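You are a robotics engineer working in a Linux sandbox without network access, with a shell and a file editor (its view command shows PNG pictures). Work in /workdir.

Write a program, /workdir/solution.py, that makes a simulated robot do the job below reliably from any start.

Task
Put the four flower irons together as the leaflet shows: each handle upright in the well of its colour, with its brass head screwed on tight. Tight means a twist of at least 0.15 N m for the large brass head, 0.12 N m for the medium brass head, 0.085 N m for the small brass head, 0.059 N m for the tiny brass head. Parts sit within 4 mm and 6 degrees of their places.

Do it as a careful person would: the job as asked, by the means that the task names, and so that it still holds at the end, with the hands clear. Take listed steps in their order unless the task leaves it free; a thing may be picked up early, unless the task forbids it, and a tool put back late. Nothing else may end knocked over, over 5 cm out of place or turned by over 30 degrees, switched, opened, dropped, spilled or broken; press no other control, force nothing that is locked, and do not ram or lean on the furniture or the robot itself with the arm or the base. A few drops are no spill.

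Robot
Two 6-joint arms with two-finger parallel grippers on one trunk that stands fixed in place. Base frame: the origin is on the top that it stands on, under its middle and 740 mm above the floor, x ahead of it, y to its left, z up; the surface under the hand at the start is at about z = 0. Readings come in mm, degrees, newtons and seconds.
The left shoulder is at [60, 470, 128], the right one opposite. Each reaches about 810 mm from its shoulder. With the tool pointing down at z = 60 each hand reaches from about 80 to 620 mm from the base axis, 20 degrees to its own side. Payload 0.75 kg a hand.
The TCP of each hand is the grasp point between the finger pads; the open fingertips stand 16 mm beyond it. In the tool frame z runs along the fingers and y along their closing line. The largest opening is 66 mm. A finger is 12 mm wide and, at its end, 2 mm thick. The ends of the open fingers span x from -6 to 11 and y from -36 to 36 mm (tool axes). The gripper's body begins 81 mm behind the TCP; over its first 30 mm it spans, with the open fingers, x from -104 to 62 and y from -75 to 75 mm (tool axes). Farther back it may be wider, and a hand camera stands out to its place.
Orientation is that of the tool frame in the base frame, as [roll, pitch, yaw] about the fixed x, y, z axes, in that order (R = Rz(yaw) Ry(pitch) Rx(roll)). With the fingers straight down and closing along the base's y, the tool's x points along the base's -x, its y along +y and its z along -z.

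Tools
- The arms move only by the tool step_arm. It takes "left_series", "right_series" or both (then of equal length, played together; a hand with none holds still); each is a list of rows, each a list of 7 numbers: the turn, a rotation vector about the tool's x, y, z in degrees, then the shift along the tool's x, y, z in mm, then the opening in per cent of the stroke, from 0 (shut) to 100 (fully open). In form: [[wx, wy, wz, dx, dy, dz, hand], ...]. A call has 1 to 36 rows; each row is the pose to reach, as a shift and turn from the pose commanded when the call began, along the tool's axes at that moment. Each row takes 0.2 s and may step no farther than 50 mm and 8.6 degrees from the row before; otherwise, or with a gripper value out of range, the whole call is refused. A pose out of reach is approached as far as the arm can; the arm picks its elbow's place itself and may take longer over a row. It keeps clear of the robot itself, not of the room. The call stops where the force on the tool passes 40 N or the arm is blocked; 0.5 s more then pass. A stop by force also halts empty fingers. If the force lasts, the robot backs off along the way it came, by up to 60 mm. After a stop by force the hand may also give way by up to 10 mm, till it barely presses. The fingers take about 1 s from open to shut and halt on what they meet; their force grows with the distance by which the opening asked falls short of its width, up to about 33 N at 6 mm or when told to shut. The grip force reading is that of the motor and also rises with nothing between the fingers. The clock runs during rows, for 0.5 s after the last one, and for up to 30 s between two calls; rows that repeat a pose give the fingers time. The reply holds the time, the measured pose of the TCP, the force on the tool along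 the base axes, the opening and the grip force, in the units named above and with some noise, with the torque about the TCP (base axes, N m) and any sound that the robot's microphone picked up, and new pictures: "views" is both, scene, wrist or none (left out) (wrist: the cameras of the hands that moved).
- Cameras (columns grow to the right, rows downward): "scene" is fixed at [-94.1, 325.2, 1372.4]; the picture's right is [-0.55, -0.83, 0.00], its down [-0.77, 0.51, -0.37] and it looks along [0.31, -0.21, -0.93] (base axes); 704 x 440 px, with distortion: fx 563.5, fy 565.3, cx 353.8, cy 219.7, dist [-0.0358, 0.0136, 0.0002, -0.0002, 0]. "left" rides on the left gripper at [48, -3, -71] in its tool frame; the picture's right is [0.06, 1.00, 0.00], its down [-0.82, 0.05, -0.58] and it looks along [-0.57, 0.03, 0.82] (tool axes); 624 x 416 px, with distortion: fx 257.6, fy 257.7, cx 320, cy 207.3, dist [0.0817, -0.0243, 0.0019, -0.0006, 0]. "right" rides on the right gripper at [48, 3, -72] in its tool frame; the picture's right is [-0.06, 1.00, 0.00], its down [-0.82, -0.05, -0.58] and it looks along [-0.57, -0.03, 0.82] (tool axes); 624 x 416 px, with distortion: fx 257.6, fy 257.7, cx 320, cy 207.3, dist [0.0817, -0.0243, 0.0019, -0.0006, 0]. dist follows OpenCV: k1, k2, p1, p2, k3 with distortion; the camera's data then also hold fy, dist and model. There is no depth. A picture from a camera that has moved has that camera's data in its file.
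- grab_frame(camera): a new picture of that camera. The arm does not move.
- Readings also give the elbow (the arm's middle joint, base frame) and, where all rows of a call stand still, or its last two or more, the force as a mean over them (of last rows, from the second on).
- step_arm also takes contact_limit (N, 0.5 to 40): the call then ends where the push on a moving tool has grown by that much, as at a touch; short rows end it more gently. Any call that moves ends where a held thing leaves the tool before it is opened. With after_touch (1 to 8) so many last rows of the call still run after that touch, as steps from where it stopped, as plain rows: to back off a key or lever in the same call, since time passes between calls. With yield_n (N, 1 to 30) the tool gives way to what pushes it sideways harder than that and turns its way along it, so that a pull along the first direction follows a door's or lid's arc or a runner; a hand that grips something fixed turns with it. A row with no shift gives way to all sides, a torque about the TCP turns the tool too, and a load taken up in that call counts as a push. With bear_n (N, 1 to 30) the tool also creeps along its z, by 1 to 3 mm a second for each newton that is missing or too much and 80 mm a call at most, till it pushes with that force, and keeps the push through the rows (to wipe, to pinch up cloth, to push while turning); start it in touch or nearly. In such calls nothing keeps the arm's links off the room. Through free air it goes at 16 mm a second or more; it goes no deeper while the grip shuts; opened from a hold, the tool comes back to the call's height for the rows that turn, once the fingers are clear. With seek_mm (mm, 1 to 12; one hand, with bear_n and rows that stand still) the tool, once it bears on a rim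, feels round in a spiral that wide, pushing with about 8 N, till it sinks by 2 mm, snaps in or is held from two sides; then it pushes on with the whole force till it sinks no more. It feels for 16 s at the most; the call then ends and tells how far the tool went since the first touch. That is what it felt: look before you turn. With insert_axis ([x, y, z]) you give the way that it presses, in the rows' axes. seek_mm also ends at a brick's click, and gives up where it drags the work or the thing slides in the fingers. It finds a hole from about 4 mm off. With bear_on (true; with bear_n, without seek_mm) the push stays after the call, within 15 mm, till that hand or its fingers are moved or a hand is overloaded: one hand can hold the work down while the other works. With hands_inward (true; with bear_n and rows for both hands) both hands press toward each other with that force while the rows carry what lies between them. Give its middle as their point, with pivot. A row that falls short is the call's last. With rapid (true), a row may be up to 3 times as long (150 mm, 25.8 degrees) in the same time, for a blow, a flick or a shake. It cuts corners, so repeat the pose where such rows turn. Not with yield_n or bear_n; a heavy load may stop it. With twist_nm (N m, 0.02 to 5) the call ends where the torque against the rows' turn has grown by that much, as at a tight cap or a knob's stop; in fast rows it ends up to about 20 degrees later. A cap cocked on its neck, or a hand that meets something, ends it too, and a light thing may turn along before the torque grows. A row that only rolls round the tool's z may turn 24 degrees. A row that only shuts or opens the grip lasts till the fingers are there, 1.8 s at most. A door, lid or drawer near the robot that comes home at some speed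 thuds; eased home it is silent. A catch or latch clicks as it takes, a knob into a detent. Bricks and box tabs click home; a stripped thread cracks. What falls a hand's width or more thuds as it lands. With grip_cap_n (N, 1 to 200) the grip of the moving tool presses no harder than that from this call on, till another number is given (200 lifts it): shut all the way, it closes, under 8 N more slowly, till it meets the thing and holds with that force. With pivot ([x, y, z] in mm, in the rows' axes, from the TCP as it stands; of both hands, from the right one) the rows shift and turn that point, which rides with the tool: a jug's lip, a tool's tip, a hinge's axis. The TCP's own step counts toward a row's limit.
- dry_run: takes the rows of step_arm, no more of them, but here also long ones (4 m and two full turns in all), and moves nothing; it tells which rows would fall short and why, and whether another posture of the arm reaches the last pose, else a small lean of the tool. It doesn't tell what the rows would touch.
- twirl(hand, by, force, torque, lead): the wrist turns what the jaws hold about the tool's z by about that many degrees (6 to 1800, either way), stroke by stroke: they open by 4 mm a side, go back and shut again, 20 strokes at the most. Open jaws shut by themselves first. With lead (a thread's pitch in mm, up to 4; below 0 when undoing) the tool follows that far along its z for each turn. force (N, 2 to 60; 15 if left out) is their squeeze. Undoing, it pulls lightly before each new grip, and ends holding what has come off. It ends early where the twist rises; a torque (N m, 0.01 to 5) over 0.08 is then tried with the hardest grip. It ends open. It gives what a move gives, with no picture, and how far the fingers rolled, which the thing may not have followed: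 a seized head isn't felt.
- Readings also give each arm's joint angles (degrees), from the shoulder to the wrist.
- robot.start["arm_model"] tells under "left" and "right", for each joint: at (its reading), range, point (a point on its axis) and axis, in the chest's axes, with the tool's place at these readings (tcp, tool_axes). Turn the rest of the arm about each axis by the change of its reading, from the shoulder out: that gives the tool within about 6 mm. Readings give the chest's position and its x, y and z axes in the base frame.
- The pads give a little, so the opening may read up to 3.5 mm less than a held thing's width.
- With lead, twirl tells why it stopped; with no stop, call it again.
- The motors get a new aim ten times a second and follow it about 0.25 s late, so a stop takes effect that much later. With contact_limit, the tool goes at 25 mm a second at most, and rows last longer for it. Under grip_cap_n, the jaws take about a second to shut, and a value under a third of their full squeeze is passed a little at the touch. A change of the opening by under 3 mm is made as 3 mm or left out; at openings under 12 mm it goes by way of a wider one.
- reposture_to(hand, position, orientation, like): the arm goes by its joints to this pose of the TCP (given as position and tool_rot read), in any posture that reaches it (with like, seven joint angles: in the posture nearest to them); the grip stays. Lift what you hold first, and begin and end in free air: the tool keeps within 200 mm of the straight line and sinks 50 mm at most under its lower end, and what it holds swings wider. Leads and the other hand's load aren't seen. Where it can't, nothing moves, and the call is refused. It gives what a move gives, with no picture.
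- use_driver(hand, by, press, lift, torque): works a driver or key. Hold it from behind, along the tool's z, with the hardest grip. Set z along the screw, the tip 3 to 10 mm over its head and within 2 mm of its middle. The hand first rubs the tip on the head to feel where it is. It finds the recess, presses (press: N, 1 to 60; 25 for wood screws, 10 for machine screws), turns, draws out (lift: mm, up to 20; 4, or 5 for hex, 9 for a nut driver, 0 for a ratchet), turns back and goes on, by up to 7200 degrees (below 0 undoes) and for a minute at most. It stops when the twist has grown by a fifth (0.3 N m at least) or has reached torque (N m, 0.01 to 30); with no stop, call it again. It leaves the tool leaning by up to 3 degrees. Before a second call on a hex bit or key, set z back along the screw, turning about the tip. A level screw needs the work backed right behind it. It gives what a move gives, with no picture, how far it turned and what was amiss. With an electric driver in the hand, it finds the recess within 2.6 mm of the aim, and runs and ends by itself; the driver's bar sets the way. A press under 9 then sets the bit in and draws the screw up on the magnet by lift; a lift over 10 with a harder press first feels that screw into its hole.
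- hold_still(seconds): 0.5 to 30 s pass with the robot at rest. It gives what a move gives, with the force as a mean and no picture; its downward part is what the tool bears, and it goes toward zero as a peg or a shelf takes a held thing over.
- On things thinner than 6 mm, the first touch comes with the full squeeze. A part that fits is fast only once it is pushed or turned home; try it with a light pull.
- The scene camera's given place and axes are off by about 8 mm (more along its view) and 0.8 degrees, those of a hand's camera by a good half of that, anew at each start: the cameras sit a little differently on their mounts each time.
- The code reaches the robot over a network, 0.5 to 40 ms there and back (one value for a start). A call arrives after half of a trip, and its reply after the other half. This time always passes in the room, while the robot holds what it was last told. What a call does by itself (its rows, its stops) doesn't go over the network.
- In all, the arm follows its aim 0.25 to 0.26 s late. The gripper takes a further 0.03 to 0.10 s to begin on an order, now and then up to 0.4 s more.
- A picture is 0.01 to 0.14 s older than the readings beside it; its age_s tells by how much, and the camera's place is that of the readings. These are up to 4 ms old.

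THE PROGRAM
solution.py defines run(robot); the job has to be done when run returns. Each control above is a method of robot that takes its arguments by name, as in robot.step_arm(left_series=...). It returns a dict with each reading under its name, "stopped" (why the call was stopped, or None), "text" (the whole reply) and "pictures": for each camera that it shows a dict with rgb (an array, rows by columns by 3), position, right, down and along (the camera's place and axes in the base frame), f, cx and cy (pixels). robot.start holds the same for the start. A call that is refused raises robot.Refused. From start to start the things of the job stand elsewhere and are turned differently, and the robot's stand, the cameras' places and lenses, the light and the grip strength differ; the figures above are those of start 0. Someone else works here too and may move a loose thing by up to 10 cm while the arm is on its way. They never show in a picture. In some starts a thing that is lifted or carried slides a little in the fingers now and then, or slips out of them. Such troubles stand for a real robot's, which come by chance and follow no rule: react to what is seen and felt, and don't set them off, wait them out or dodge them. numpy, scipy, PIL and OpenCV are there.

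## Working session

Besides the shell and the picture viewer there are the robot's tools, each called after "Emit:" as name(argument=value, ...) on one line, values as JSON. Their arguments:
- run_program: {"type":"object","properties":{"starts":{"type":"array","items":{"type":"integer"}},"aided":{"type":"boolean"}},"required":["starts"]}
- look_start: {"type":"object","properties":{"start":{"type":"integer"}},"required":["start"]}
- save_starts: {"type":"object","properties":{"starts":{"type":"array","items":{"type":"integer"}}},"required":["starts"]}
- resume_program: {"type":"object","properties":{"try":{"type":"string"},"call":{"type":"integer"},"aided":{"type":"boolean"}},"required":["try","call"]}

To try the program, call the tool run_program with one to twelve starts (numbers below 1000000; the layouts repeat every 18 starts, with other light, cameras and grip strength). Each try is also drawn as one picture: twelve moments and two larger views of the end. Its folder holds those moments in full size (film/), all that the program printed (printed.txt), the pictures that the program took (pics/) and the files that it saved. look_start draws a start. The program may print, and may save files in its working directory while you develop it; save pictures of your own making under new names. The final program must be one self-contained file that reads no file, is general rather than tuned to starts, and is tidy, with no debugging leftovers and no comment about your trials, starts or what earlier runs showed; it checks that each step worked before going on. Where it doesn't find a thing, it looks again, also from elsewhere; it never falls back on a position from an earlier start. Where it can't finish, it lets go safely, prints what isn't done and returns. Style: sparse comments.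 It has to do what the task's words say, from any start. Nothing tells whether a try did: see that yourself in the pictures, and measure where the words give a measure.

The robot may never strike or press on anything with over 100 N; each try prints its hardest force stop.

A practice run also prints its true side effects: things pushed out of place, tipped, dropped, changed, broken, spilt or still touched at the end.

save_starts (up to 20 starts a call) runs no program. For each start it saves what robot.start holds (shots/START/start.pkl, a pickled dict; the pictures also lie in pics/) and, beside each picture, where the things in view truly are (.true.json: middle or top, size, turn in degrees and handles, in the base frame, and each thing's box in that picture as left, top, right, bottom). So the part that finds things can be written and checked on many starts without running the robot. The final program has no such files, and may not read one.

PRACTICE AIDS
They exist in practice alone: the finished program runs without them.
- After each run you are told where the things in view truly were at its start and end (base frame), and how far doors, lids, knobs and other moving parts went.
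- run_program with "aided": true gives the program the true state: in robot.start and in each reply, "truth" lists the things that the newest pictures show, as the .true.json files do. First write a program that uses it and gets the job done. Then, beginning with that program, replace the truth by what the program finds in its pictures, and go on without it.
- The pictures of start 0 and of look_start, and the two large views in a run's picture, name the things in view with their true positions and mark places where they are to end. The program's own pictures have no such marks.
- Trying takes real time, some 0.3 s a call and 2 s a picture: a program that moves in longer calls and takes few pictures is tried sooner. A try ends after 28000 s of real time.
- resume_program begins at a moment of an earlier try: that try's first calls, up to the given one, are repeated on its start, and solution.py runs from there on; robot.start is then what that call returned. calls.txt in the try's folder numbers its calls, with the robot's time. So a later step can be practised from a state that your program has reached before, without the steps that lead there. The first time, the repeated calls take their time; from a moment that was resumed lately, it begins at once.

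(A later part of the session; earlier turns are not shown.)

View /tmp/a.png

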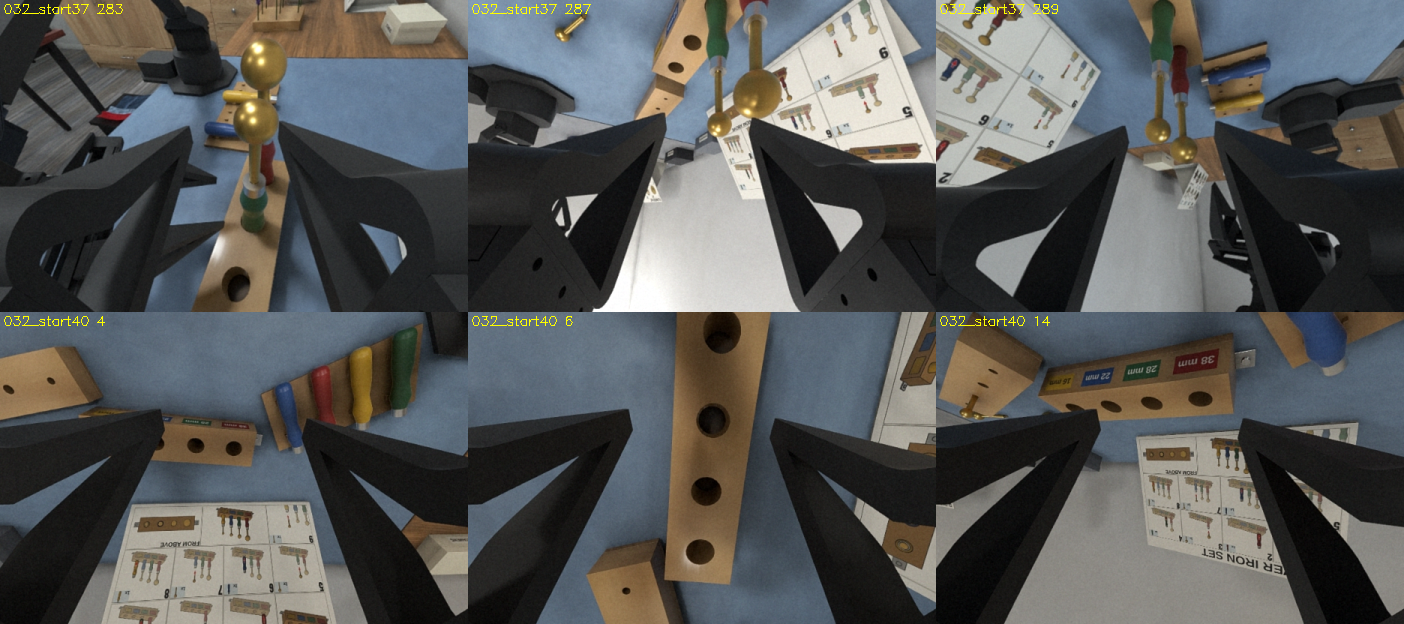

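```bash
cd /workdir && ls && wc -l src/*.py && cat src/a_geom.py src/b_view.py src/c_stand.py
```

```text
__pycache__
dev
pics
runs
shots
solution.py
src
start0
  167 src/a_geom.py
  148 src/b_view.py
  136 src/c_stand.py
  166 src/d_arm.py
  239 src/e_parts.py
  133 src/f_room.py
  140 src/g_find.py
  290 src/h_bench.py
  195 src/i_plan.py
  463 src/j_job.py
    5 src/z_run.py
 2082 total
import collections
import contextlib
import copy
import itertools

import cv2
import numpy as np
from scipy.optimize import least_squares
from scipy.sparse.csgraph import dijkstra
from scipy.spatial.transform import Rotation

# Units: mm, degrees, N. Poses are 4 x 4 matrices in the base frame.
X, Y, Z = np.eye(3)


class Trouble(Exception):
    """A step that did not work."""


# ---------------------------------------------------------------- geometry

def norm(v):
    return np.linalg.norm(v, axis=-1)


def unit(v):
    v = np.asarray(v, float)
    return v / np.maximum(norm(v), 1e-12)[..., None]


def turn(v):
    return cv2.Rodrigues(np.radians(np.asarray(v, float)))[0]


def rotvec(R):
    return Rotation.from_matrix(R).as_rotvec(degrees=True)


def angle(a, b):
    return np.degrees(np.arccos(np.clip(np.sum(unit(a) * unit(b), -1), -1, 1)))


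def pose(R=np.eye(3), p=(0, 0, 0)):
    T = np.eye(4)
    T[:3, :3], T[:3, 3] = R, p
    return T


def inv(T):
    return pose(T[:3, :3].T, -T[:3, :3].T @ T[:3, 3])


def apply(T, P):
    return np.asarray(P, float) @ T[:3, :3].T + T[:3, 3]


def shifted(T, d):
    return pose(T[:3, :3], T[:3, 3] + d)


def backed(T, distance):
    return shifted(T, -distance * T[:3, 2])


def nudge(v):
    return pose(turn(v[:3]), v[3:6])


def twist(T):
    return np.r_[rotvec(T[:3, :3]), T[:3, 3]]


def heading(az):
    return np.array([np.cos(np.radians(az)), np.sin(np.radians(az)), 0])


def azimuth(v):
    return np.degrees(np.arctan2(v[1], v[0]))


def tool_axes(az, pitch=0, spin=0):
    """Fingers straight down at pitch 0, level and pointing along az at pitch 90."""
    return turn(az * Z) @ turn(-pitch * Y) @ np.diag([-1., 1, -1]) @ turn(spin * Z)


def frame(z, y):
    z = unit(z)
    y = unit(y - z * np.dot(y, z))
    return np.stack([np.cross(y, z), y, z], 1)


def swing(a, b):
    """The least rotation that takes direction a to direction b."""
    return turn(unit(np.cross(a, b)) * angle(a, b))


def along(axis, p):
    """A pose with its z along axis and, unless that is upright, its x downward."""
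    return pose(frame(axis, np.cross(Z, axis) + 1e-6 * Y), p)


def blend(A, B, t):
    w = rotvec(A[:3, :3].T @ B[:3, :3])
    return pose(A[:3, :3] @ turn(w * t), A[:3, 3] + t * (B[:3, 3] - A[:3, 3]))


def chain(a, b, radius):
    """Spheres (x, y, z, radius) along a line."""
    n = int(norm(np.subtract(b, a)) / radius) + 2
    return np.c_[np.linspace(a, b, n), np.full(n, radius)]


def carried(T, spheres):
    return np.c_[apply(T, spheres[:, :3]), spheres[:, 3]]


def jacobian(fun, x, step=1e-2):
    r = fun(x)
    return r, np.stack([(fun(x + step * e) - r) / step for e in np.eye(len(x))], 1)


# -------------------------------------------------------------- kinematics

UPPER_ARM, FOREARM, HAND, ELBOW_OFFSET = 305.94, 300., 200., 11.31
JOINT_LOW = np.array([-175., -104, 2, -175, -105, -175])
JOINT_HIGH = np.array([175., 70, 178, 175, 126, 175])


def shoulder(sign):
    return np.array([60., -470. * sign, 128.])


def links(sign, q):
    """Elbow, wrist and tool pose; sign is 1 for the right arm, -1 for the left."""
    R = turn(sign * q[0] * Z)
    elbow = shoulder(sign) + UPPER_ARM * (R @ turn((q[1] + ELBOW_OFFSET) * Y))[:, 2]
    R = R @ turn((q[1] + q[2]) * Y)
    wrist = elbow + FOREARM * R[:, 2]
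    R = R @ turn(sign * q[3] * Z) @ turn(q[4] * Y) @ turn(sign * q[5] * Z)
    return elbow, wrist, pose(R, wrist + HAND * R[:, 2])


def forward(sign, q):
    return links(sign, q)[2]


def inverse(sign, T):
    d = T[:3, 3] - HAND * T[:3, 2] - shoulder(sign)
    span = norm(d)
    if not 100 < span < UPPER_ARM + FOREARM - 0.2:
        return None
    bend = np.degrees(np.arccos((span ** 2 - UPPER_ARM ** 2 - FOREARM ** 2) / (2 * UPPER_ARM * FOREARM)))
    lean = angle(d, Z) - np.degrees(np.arccos((UPPER_ARM ** 2 + span ** 2 - FOREARM ** 2) / (2 * UPPER_ARM * span)))
    W = (turn(azimuth(d) * Z) @ turn((lean + bend) * Y)).T @ T[:3, :3]
    return np.array([sign * azimuth(d), lean - ELBOW_OFFSET, bend + ELBOW_OFFSET, sign * azimuth(W[:, 2]),
                     angle(W[:, 2], Z), sign * azimuth([-W[2, 0], W[2, 1]])])


def attainable(sign, T):
    """T, tilted about the tool's point if the arm would have to stretch out for it."""
    tilt = turn(0.5 * unit(np.cross(T[:3, 2], T[:3, 3] - shoulder(sign))))
    for _ in range(40):
        if norm(backed(T, HAND)[:3, 3] - shoulder(sign)) < UPPER_ARM + FOREARM - 4:
            break
        T = pose(tilt @ T[:3, :3], T[:3, 3])
    return T


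# ---------------------------------------------------------------- pictures

def chroma(rgb):
    c = np.log(np.maximum(rgb, 0) + 4.)
    return np.stack([c[..., 0] - c[..., 1], c[..., 2] - c[..., 1]], -1)


def ramp(x, low, high):
    """0 at low, 1 at high."""
    return np.clip((x - low) / (high - low), 0, 1)


WOOD = np.array([0.22, -0.32])


def tint(rgb, colour):
    """How well colours fit a material, from 0 to 1, where the stand has the chroma WOOD."""
    u, v = np.moveaxis(chroma(rgb), -1, 0)
    hue, value = u + 0.42 * v, rgb.max(-1)
    score = {'red': lambda: ramp(hue, 0.25, 0.4) * ramp(v, -0.45, -0.3),
             'green': lambda: ramp(u, -0.08, -0.2) * ramp(v, 0.02, -0.08),
             'blue': lambda: ramp(v, 0.25, 0.33),
             'yellow': lambda: ramp(v, -0.5, -0.7) * ramp(hue, -0.04, -0.1),
             'brass': lambda: ramp(v, -0.12, -0.28) * ramp(hue, 0.075, 0.025) * ramp(hue, -0.16, -0.1),
             'paper': lambda: ramp(abs(u - v), 0.2, 0.12),
             'wood': lambda: ramp(u - v, 0.15, 0.35) * ramp(value / np.percentile(value, 97), 0.35, 0.55)}[colour]()
    return score * ramp(value, 22, 40)


class View:
    """A picture with its lens and the camera's pose."""

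    def __init__(self, picture):
        self.rgb = np.asarray(picture['rgb'])[..., :3]
        self.balance(np.ones(3))
        u, _, vt = np.linalg.svd(np.array([picture[k] for k in ('right', 'down', 'along')], float).T)
        self.T = self.reported = pose(u @ vt, picture['position'])
        self.K = np.array([[picture['f'], 0, picture['cx']],
                           [0, picture.get('fy', picture['f']), picture['cy']], [0, 0, 1.]])
        self.dist = np.array(picture.get('dist', np.zeros(5)), float)
        self.hidden, self.boxes = dark_parts(self.smooth), []

    def balance(self, gain):
        self.gain, self.paints = gain, {}
        self.smooth = cv2.GaussianBlur(self.rgb.astype(np.float32), (0, 0), 0.7) * gain.astype(np.float32)

    def paint(self, colour):
        """Where the picture has this colour, with highlights filled in."""
        if colour not in self.paints:
            self.paints[colour] = cv2.morphologyEx(tint(self.smooth, colour), cv2.MORPH_CLOSE, np.ones((3, 3)))
        return self.paints[colour]

    def seen_from(self, T):
        """This view in the frame T."""
        view = copy.copy(self)
        view.T, view.boxes = inv(T) @ self.T, []
        return view

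    @property
    def eye(self):
        return self.T[:3, 3]

    def project(self, P, T=None):
        """Pixels of points; far outside the picture for points beside or behind the camera."""
        T = self.T if T is None else T
        c = (np.asarray(P, float) - T[:3, 3]) @ T[:3, :3]
        ahead = c[..., 2] > 0.45 * norm(c)
        depth = np.where(ahead, c[..., 2], 1e9)
        x, y = c[..., 0] / depth, c[..., 1] / depth
        r2 = x * x + y * y
        k1, k2, p1, p2, k3 = self.dist
        g = 1 + r2 * (k1 + r2 * (k2 + r2 * k3))
        uv = np.stack([x * g + 2 * p1 * x * y + p2 * (r2 + 2 * x * x),
                       y * g + p1 * (r2 + 2 * y * y) + 2 * p2 * x * y], -1)
        return np.where(ahead[..., None], uv * self.K[[0, 1], [0, 1]] + self.K[:2, 2], -1000.)

    def rays(self, uv):
        uv = np.asarray(uv, float)
        flat = cv2.undistortPointsIter(uv.reshape(-1, 1, 2), self.K, self.dist, None, None, (3, 20, 1e-7))
        d = np.concatenate([flat.reshape(uv.shape), np.ones(uv.shape[:-1] + (1,))], -1)
        return unit(d) @ self.T[:3, :3].T

    def across(self, point):
        """The level and the rising direction across the line of sight to a point."""
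        side = np.cross(Z, point - self.eye)
        return unit([side, np.cross(side, point - self.eye)])

    def at_height(self, uv, z):
        d = self.rays(uv)
        return self.eye + d * ((z - self.eye[2]) / np.minimum(d[..., 2], -1e-3))[..., None]

    def sample(self, image, uv, border=0, how=cv2.INTER_LINEAR):
        uv = np.asarray(uv, np.float32)
        if not uv.size:
            return np.zeros(uv.shape[:-1] + image.shape[2:])
        grid = uv.reshape(-1, uv.shape[-2], 2)
        out = cv2.remap(image, grid[..., 0], grid[..., 1], how, borderValue=(border,) * 4)
        return out.reshape(uv.shape[:-1] + image.shape[2:])

    def blind(self, uv):
        return self.sample(self.hidden, uv, 1, cv2.INTER_NEAREST) > 0

    def sees(self, P):
        return ~self.blind(self.project(P)) & self.open_to(P)

    def open_to(self, P):
        """Whether no box lies between the camera and the points."""
        seen = np.ones(P.shape[:-1], bool)
        for T, size in self.boxes:
            eye, half = apply(inv(T), self.eye), np.divide(size, 2) - 1
            ray = apply(inv(T), P) - eye + 1e-9
            a, b = (-half - eye) / ray, (half - eye) / ray
            seen &= np.maximum(np.minimum(a, b).max(-1), 0) > np.minimum(np.maximum(a, b).min(-1), 1)
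        return seen

    def profiles(self, P, tangent, outward, reach, T=None):
        """Colours along short lines across the model's edges at the points P."""
        uv = self.project(P, T)
        t = unit(self.project(P + 0.1 * tangent, T) - uv)
        n = np.stack([t[:, 1], -t[:, 0]], 1)
        n *= np.sign(np.sum((self.project(P + 0.1 * outward, T) - uv) * n, 1))[:, None]
        steps = np.arange(-reach - 1, reach + 1.01, 0.5)
        line = uv[:, None] + steps[:, None] * n[:, None]
        return uv, n, steps, self.sample(self.smooth, line, how=cv2.INTER_CUBIC), ~self.blind(line).any(1)


def peaks(strength, steps):
    """Place and height of each row's highest inner peak."""
    inner = strength[:, 1:-1]
    top = (inner >= strength[:, :-2]) & (inner >= strength[:, 2:])
    i = np.where(top, inner, -1e9).argmax(1) + 1
    a, b, c = (strength[np.arange(len(i)), i + k] for k in (-1, 0, 1))
    shift = np.clip(0.5 * (a - c) / np.minimum(a - 2 * b + c, -1e-6), -0.5, 0.5)
    return steps[i] + shift * (steps[1] - steps[0]), np.where(top.any(1), b, 0)


def dark_parts(rgb):
    """The black robot parts in a picture."""
    f = cv2.GaussianBlur(rgb, (0, 0), 1.0)
    v = f.max(-1)
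    dark = (v < 0.36 * np.percentile(v, 80)) & (np.ptp(f, axis=-1) < 15)
    dark = cv2.morphologyEx(dark.astype(np.uint8), cv2.MORPH_OPEN, np.ones((5, 5), np.uint8))
    _, labels, stats, _ = cv2.connectedComponentsWithStats(dark)
    large = stats[:, 4] > 3000
    large[0] = False
    return cv2.dilate(large[labels].astype(np.uint8), np.ones((9, 9), np.uint8))


# ------------------------------------------------- the stand, and calibration

STAND_SIZE, WELL_PITCH, WELL_RADIUS, WELL_DEPTH = np.array([70., 270., 50.]), 66., 14.45, 40.
WELLS = np.array([[0, (1.5 - k) * WELL_PITCH, STAND_SIZE[2]] for k in range(4)])


def box_edges(size, holes, radius):
    """Points, tangents, outward normals and kinds (0 rim, 1 top edge, 2 foot) of a drilled box."""
    w, l, h = size
    rows = [(c + radius * heading(a), heading(a + 90), heading(a), 0) for c in holes for a in range(0, 360, 12)]
    for s in (-1, 1):
        rows += [([s * w / 2, t * l, h], Y, s * X, 1) for t in np.linspace(-0.48, 0.48, 40)]
        rows += [([t * w, s * l / 2, h], X, s * Y, 1) for t in np.linspace(-0.42, 0.42, 10)]
    return [np.array(column, float) for column in zip(*rows)]


STAND_EDGES = box_edges(STAND_SIZE, WELLS, WELL_RADIUS)


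def best_match(views, colour, z, centre, span, size, template, yaws, scales=(1,), ignore=None):
    """Lays a template over the views' map of a level plane; returns score, pose and apparent scale."""
    res, half = 2., size[1] / 2 + 36
    gx, gy = np.meshgrid(*[c + np.arange(-s - half, s + half + 0.1, res) for c, s in zip(centre, span)], indexing='ij')
    P, total, count = np.stack([gx, gy, np.full(gx.shape, z)], -1), 0, 0
    for view in views:
        uv = view.project(P)
        seen = ~view.blind(uv)
        total, count = total + seen * (2 * view.sample(view.paint(colour), uv) - 1), count + seen
    plan = total / np.maximum(count, 1)
    if ignore:
        plan[ignore(P)] = -0.5
    tx, ty = np.meshgrid(*[np.arange(-half, half + 0.1, res)] * 2, indexing='ij')
    best = (-np.inf,)
    for yaw in yaws:
        for scale in scales:
            c, s = heading(yaw)[:2] / scale
            u, v = tx * c + ty * s, ty * c - tx * s
            weights = template(u, v, np.maximum(abs(u) - size[0] / 2, abs(v) - size[1] / 2))
            score = cv2.matchTemplate(plan.astype(np.float32), weights.astype(np.float32), cv2.TM_CCORR)
            score *= res ** 2 / (scale * size[0] * size[1])
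            i, j = np.unravel_index(score.argmax(), score.shape)
            if score[i, j] > best[0]:
                best = (score[i, j], pose(turn(yaw * Z), [gx[i, j] + half, gy[i, j] + half, 0]), scale)
    return best


def plain_top(u, v, outside):
    return np.where(outside < 0, 1., np.where(outside < 10, -0.5, 0))


def stand_top(u, v, outside):
    in_well = np.hypot(u[..., None], v[..., None] - WELLS[:, 1]).min(-1) < WELL_RADIUS
    return np.where(in_well, -4, plain_top(u, v, outside))


def box_edge_points(view, edges, T, reach):
    """Where the box's edges lie in the picture; T is the camera in the box's frame."""
    P, tangent, outward, kind = edges
    uv, n, steps, colours, ok = view.profiles(P, tangent, outward, reach, T)
    g = colours[:, 2:] - colours[:, :-2]
    bright, cool = g[..., 0] + g[..., 1], g[..., 2] - g[..., 0]
    facing = np.sum((T[:3, 3] - P) * outward, 1) / norm(T[:3, 3] - P)
    strength = np.where((kind == 0)[:, None], bright, np.where((facing > 0)[:, None], -bright, cool))
    offset, height = peaks(strength, steps[1:-1])
    ok &= (height > 6) & ((kind == 0) | (facing < -0.005) | (facing > 0.07))
    return ok, uv + offset[:, None] * n, n


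def sight_stand(view, centre, span):
    """The camera's pose in the stand's frame, with its weight matrix; None if not seen well."""
    score, place, scale = best_match([view], 'wood', STAND_SIZE[2], centre, (span, span), STAND_SIZE, stand_top,
                                     range(-12, 13, 3), (0.9, 0.95, 1, 1.05, 1.1))
    if score < 0.3:
        return None
    marks = np.array([[u, v, STAND_SIZE[2]] for u in (-35, 35) for v in (-100, -33, 33, 100)])
    target = view.project(apply(place, marks * [scale, scale, 1]))
    seen = target[:, 0] > -999
    T0 = inv(place) @ view.T
    x = least_squares(lambda v: np.r_[(view.project(marks, T0 @ nudge(v)) - target)[seen].ravel(),
                                      0.5 * v[:3], 0.1 * v[3:]], np.zeros(6)).x
    T = T0 @ nudge(x)
    for reach in (10, 8, 6, 4, 3, 2, 2):
        ok, found, n = box_edge_points(view, STAND_EDGES, T, reach)
        if ok.sum() < 70:
            return None

        def misfit(v):
            return np.sum((view.project(STAND_EDGES[0][ok], T @ nudge(v)) - found[ok]) * n[ok], 1)

        fit = least_squares(lambda v: np.r_[misfit(v), 0.02 * v[:3]], np.zeros(6), loss='cauchy', f_scale=reach / 4)
        T = T @ nudge(fit.x)
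    r, J = jacobian(misfit, np.zeros(6))
    good = abs(r) < 0.6
    if good.sum() < 70 or good.mean() < 0.7:
        return None
    spread = np.linalg.inv(J[good].T @ J[good] / 0.45 ** 2 + 1e-4 * np.eye(6)) + np.diag([0.04] * 3 + [0.2] * 3) ** 2
    return T, np.linalg.cholesky(np.linalg.inv(spread)).T


def white_balance(views, stand):
    """The gains that give the stand's top the chroma WOOD."""
    P = apply(stand, [[x, y, STAND_SIZE[2]] for x in (-26, 26) for y in range(-120, 121, 10)])
    tones = [chroma(v.sample(v.smooth, v.project(P)) / v.gain)[~v.blind(v.project(P))] for v in views]
    red, blue = np.exp(WOOD - np.median(np.concatenate(tones), 0))
    return np.array([red, 1, blue])


JOINT_SPREAD = np.array([1., 0.7, 0.7, 2.5, 2.5, 3.])
MOUNT_SPREAD = np.array([0.4, 0.4, 0.4, 5., 5., 5.])


def calibrate(arms, stand):
    """Fits each arm's joint offsets and camera mount, and the stand's place, to all sightings."""

    def misfit(x):
        place = inv(pose(turn(x[2] * Z), [x[0], x[1], 0]))
        out = [x[2:3] / 3]
        for arm, v in zip(arms, x[3:].reshape(-1, 12)):
            out += [v[:6] / JOINT_SPREAD, v[6:] / MOUNT_SPREAD]
            for q, camera, T, weight in arm.sightings:
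                model = place @ forward(arm.sign, q + v[:6]) @ camera @ nudge(v[6:])
                out.append(weight @ twist(inv(T) @ model))
        return np.concatenate(out)

    x = np.concatenate([stand[:2, 3], [azimuth(stand[:, 0])]] + [np.r_[a.offsets, a.mount_error] for a in arms])
    for _ in range(5):
        r, J = jacobian(misfit, x, 1e-3)
        w = 1 / np.sqrt(1 + (r / 3) ** 2) ** (0.5 if _ < 2 else 1)
        x = x - np.linalg.lstsq(J * w[:, None], r * w, rcond=None)[0]
    for arm, v in zip(arms, x[3:].reshape(-1, 12)):
        arm.offsets, arm.mount_error = v[:6], v[6:]
    dbg('calibrated', x[:3], 'rms', np.sqrt(np.mean(r ** 2)), 'max', abs(r).max(), *x[3:].reshape(-1, 12))  #DBG
    calibrate.cov = np.linalg.inv(J.T @ J)  #DBG
    return pose(turn(x[2] * Z), [x[0], x[1], 0])
```

```bash
cd /workdir && cat src/h_bench.py
```

```text
# --------------------------------------------------------------- the bench

GAZE = unit([-0.3, 0, 0.94])  # a line of sight that passes the fingertips, in the tool frame
HOME = (200, 400, 300, 0, 0)  # x, outward y, z, heading, pitch
STAND_VIEWS = [(260, 40, 290, 0, -5), (300, -20, 290, 0, -5), (220, 100, 290, 0, -5), (310, 100, 270, 0, 0)]
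SWEEP = [(300, 80, 270, -90, -10), (300, 320, 270, -90, 0), (300, 160, 270, 90, -10), (360, 480, 270, 90, -20),
         (420, 320, 270, 180, -20), (120, 320, 270, 180, -20)]


def station(arm, x, y, z, az, pitch):
    return reach(arm.sign, pose(tool_axes(arm.sign * az, pitch), [x, -arm.sign * y, z]))


class Bench:
    """What is known of the table, and how the arms get about and look round on it."""

    def __init__(self, robot):
        latest = {name: value for name, value in robot.start.items() if name != 'pictures'}
        self.arms = []
        self.arms += [Arm(robot, side, latest, self.arms) for side in ('left', 'right')]
        self.stand = self.block = self.leaflet = None
        self.handles = [Handle(colour) for colour in ('red', 'green', 'blue', 'yellow')]
        self.heads = [Head('large', 38, 8, 0.15), Head('medium', 28, 6, 0.12),
                      Head('small', 22, 5, 0.085), Head('tiny', 16, 4, 0.059)]
        self.parts = self.handles + self.heads
        self.rack, self.rng = np.full(2, 1e4), np.random.default_rng(0)

    def other(self, arm):
        return self.arms[arm is self.arms[0]]

    def mate(self, part):
        return self.parts[self.parts.index(part) - 4]

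    def well(self, part):
        return apply(self.stand, WELLS[self.parts.index(part) % 4])

    def place_of(self, part):
        """The part's pose in the finished set; a head's before it is screwed down."""
        butt = self.well(part) - WELL_DEPTH * Z
        if part in self.handles:
            return along(Z, butt)
        return along(-Z, butt + (Handle.LENGTH + part.length - 6) * Z)

    def in_place(self, part):
        if part.lost or part.T is None:
            return False
        place = self.place_of(part)
        miss = (part.T - place)[:3, 3]
        across, height = (9, 6) if part in self.handles else (26, 10)
        return norm(miss[:2]) < across and abs(miss[2]) < height and angle(part.T[:3, 2], place[:3, 2]) < 11

    def loose(self):
        in_hand = [arm.part for arm in self.arms]
        return [part for part in self.parts if part not in in_hand and not self.in_place(part)]

    # ---- obstacles and moves

    def woodwork(self):
        return [upright_box(T, size) for T, size in ((self.stand, STAND_SIZE), (self.block, BLOCK_SIZE)) if T is not None]

    def boxes(self):
        foot, width = (pose(p=[395, 30, 0]), 700) if self.leaflet is None else (self.leaflet, LEAFLET_WIDTH + 20)
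        beyond = [upright_box(pose(p=[300, side * 950, 0]), (1200, 600, 100)) for side in (-1, 1)]
        return self.woodwork() + beyond + [(foot @ pose(turn(25 * Y)) @ pose(p=[60, 0, 145]), (120, width, 320)),
                                           upright_box(foot @ pose(p=[340, 0, 0]), (400, 1600, 65))]

    def body(self, arm, q=None):
        return arm_spheres(arm.sign, arm.q if q is None else q, arm.spheres())

    def room(self, arm, hand=None, without=(), other_at=None):
        things = [carried(part.T, part.spheres) for part in self.parts if part.T is not None and part not in without]
        return Room(arm.sign, arm.spheres() if hand is None else hand, self.boxes(),
                    np.concatenate([FIXTURES, self.body(self.other(arm), other_at), *things]))

    def go(self, arm, q):
        """Takes the arm to these joint angles; the other one makes way if it is free to."""
        if q is None:
            raise Trouble('a pose is out of reach')
        other = self.other(arm)
        if not other.anchored and sphere_gaps(self.body(arm, q), self.body(other)).min() < 25:
            self.park(other)
        try:
            path = self.room(arm).route(arm.q, q)
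        except Trouble:
            if other.anchored or self.parked(other):
                raise
            self.park(other)
            path = self.room(arm).route(arm.q, q)
        arm.follow(path, 1 if arm.part is None else 0.7, rest=2)

    def parked(self, arm):
        return abs(arm.q - station(arm, *HOME)).max() < 4

    def park(self, arm):
        if not self.parked(arm):
            arm.follow(self.room(arm).route(arm.q, station(arm, *HOME)), 1 if arm.part is None else 0.7)

    # ---- looking

    def look(self, arm):
        view = arm.look()
        view.boxes = self.woodwork()
        return view

    def look_from(self, arm, q):
        """A view from these joint angles, or None if the arm cannot get there."""
        if q is None or (self.room(arm, other_at=station(self.other(arm), *HOME)).clearance(q) < 15).any():
            return None
        self.go(arm, q)
        return self.look(arm)

    def viewpoints(self, arm, target, ranges=((210, 0),)):
        """Joint angles and lines of sight of all free views of a point; ranges holds distance and spin."""
        other = self.other(arm)
        room, found = self.room(arm, other_at=None if other.part else station(other, *HOME)), []
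        for az, pitch, (distance, spin) in itertools.product(range(-180, 180, 15), (-20, -5, 10, 25, 40), ranges):
            R = tool_axes(az, pitch, spin)
            eye = target - distance * R @ GAZE
            q = reach(arm.sign, pose(R, eye - R @ arm.mount[:3, 3]))
            if q is not None and (room.clearance(q) > [22, 70]).all():
                if room.gaps(chain(eye, target - 45 * R @ GAZE, 6)).min() > 0:
                    found.append((q, R @ GAZE))
        return found

    def view_of(self, target, arms, cost=lambda sight: 0, distance=210):
        """A view of a point from where it costs least."""
        offers = [(cost(sight) + norm((q - arm.q) * JOINT_LEVER) / 1000 + strain(q), arm, q)
                  for arm in arms for q, sight in self.viewpoints(arm, target, ((distance, 0), (distance + 50, 0)))]
        if not offers:
            raise Trouble('there is no free view')
        _, arm, q = min(offers, key=lambda offer: offer[0])
        self.go(arm, q)
        return self.look(arm)

    def views_round(self, target, count, distance, cost=lambda sight: 0):
        """Views of a point from different sides, as far as there are any."""
        views = []

        def sameness(sight):
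            return cost(sight) + sum(3 * max(sight @ unit(target - view.eye), 0) ** 8 for view in views)

        with contextlib.suppress(Trouble):
            while len(views) < count:
                views.append(self.view_of(target, self.arms, sameness, distance))
        return views

    def sight(self, view):
        """Adds a view of the stand to the calibration, if it fits what is known."""
        arm, early = view.arm, len(view.arm.sightings) < 2
        centre, span = ((290, 30), 150) if self.stand is None else (self.stand[:2, 3], 40 if early else 14)
        sighting = sight_stand(view, centre, span)
        if sighting is None:
            dbg('no sighting')  #DBG
            return
        stand = view.T @ inv(sighting[0]) if self.stand is None else self.stand
        change = twist(inv(view.T) @ stand @ sighting[0])
        dbg('sighting', change)  #DBG
        if norm(change[:3]) < (12 if early else 3) and norm(change[3:]) < (55 if early else 15):
            arm.sightings.append((view.motors, view.on_tool, *sighting))
            self.stand = calibrate(self.arms, stand)

    def learn_arm(self, arm):
        """Calibrates an arm and its camera on the stand. Returns the views."""
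        views = []
        for place in STAND_VIEWS:
            if not arm.sightings and (view := self.look_from(arm, station(arm, *place))):
                views.append(view)
                self.sight(view)
        if not arm.sightings:
            raise Trouble('the stand was not found')
        arm.gain = white_balance([arm.locate(views[-1])], self.stand)
        top = apply(self.stand, STAND_SIZE[2] * Z)
        Q = np.array([q for q, _ in self.viewpoints(arm, top, ((175, 0), (220, -25), (220, 25), (260, 0)))])
        Q, weights, spread = Q[abs(Q[:, 3]) < 100], np.array([2, 2, 1.5, 1, 1.5, 0.7]), [arm.q]
        for _ in range(14):
            spread.append(Q[norm((Q[:, None] - spread) * weights).min(1).argmax()])
        for batch in (spread[1:8], spread[8:]):
            while batch and len(arm.sightings) < 8:
                self.go(arm, batch.pop(int(np.argmin(norm((batch - arm.q) * weights)))))
                views.append(self.look(arm))
                self.sight(views[-1])
        if len(arm.sightings) < 4:
            raise Trouble('the stand was not seen well enough')
        arm.gain = white_balance([arm.locate(view) for view in views], self.stand)
        return views

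    def sweep(self, arm):
        """Views of the arm's half of the table."""
        return [view for place in SWEEP if (view := self.look_from(arm, station(arm, *place)))]

    def survey(self):
        views = []
        for arm in self.arms:
            self.park(arm)
        for arm in self.arms:
            views += self.learn_arm(arm) + self.sweep(arm)
            self.park(arm)
        views = [view.arm.locate(view) for view in views]
        self.leaflet = find_leaflet(views)
        self.note_block(views)
        for part, T in find_parts(views, self.parts, self).items():
            part.T, part.lost = T, False
        places = [apply(handle.T, 66 * Z)[:2] for handle in self.handles if not handle.lost]
        self.rack = np.mean(places, 0) if places else self.rack

    def note_block(self, views):
        block = find_block(views, self.stand, self.rack)
        self.block = self.block if block is None else block
        for view in views:
            view.boxes = self.woodwork()

    def verify(self, part, T):
        """Whether close views from two sides agree that the part is at about T. If so, it is noted there."""
        part.T = T
        views = self.views_round(apply(T, part.length * (0.3 if part in self.heads else 0.6) * Z), 2, 170,
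                                 lambda sight: 2 * (sight @ T[:3, 2]) ** 2)
        part.T = None
        if len(views) == 2:
            fits = max(([best_fit(part, M, [view], 15, 12) for view in views] for M in part.lookalikes(T)),
                       key=lambda fits: fits[0][1] + fits[1][1])
            (A, first), (B, second) = fits
            dbg('#   verify', part.name, A[:3, 3], A[:3, 2], 'shares %.2f %.2f' % (first, second), 'apart', (A - B)[:3] @ [0, 0, part.middle, 1], true_place(part, A))  #DBG
            if min(first, second) > 0.42 and first + second > 1.15 and norm((A - B)[:3] @ [0, 0, part.middle, 1]) < 14:
                part.T, part.lost = best_fit(part, A, views, 6, 6)[0], False
        return not part.lost

    def wider_views(self, last):
        """An ever longer list of views: round the last known place, of the table, round the woodwork."""
        views = []
        if last is not None:
            views += self.views_round(last[:3, 3] * [1, 1, 0] + 30 * Z, 3, 270)
            yield views
        for arm in sorted(self.arms, key=lambda arm: 0 if last is None else arm.sign * last[1, 3]):
            self.park(self.other(arm))
            views += self.sweep(arm)
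            yield views
        self.note_block(views)
        for (T, size), end in itertools.product(self.woodwork(), (-1, 1)):
            views += self.views_round(apply(T, [0, end * size[1] / 3, size[2] / 2]), 3, 270)
            yield views

    def search(self, part):
        """Finds a part that is not where it was thought to be."""
        last, place, refuted = part.T, self.place_of(part), []
        dbg('# search', part.name, None if last is None else last[:3, 3])  #DBG
        if last is not None and norm((last - place)[:3, 3]) < 30 and self.verify(part, place):
            return
        part.T = None
        for views in self.wider_views(last):
            for score, T in likely_poses(views, part, self)[:3]:
                if all(norm((T - M)[:3] @ [0, 0, part.length / 2, 1]) > 12 for M in refuted):
                    dbg('#   candidate %.2f' % score, len(views))  #DBG
                    if self.verify(part, T):
                        return
                    refuted.append(T)
        raise Trouble(f'the {part.name} was not found')

    def vacant(self, P):
        """Whether a lost part may be at these places."""
        free = np.ones(len(P), bool)
        for T, size in self.woodwork():
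            free &= (abs(apply(inv(T), P)) > size / 2).any(1)
        for part in self.parts:
            if not part.lost and part.T is not None:
                free &= sphere_gaps(np.c_[P, np.zeros(len(P))], carried(part.T, part.spheres)) > 3
        if self.leaflet is not None:
            x, y, z = apply(inv(self.leaflet), P).T
            free &= (x < 0.45 * z - 8) | (abs(y) > LEAFLET_WIDTH / 2 + 5)
        return free

    def at_rest(self, part, T, mm, degrees):
        """T as the part would rest there, and by how much its place and axis may differ from that."""
        lying = part.lying(T)
        if lying is not None:
            return lying, np.array([mm, mm, 0.8 if part in self.heads else 3]), np.array([degrees, degrees, 1.5])
        if self.block is not None and part in self.heads:
            ball = apply(inv(self.block), T[:3, 3])
            if (abs(ball[:2]) < BLOCK_SIZE[:2] / 2).all() and ball[2] > BLOCK_SIZE[2] + part.ball + 10:
                return along(-Z, T[:3, 3]), mm, 0.5
        return T, mm, degrees

    def track(self, part, view, mm, degrees):
        """Updates a resting part's pose from a close view; it is lost if that does not show it."""
        T, mm, degrees = self.at_rest(part, part.T, mm, degrees)
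        T = refit(part, T, [view], mm, degrees)
        part.lost = T is None
        if not part.lost:
            part.T = pose(swing(part.T[:3, 2], T[:3, 2]) @ part.T[:3, :3], T[:3, 3])
```

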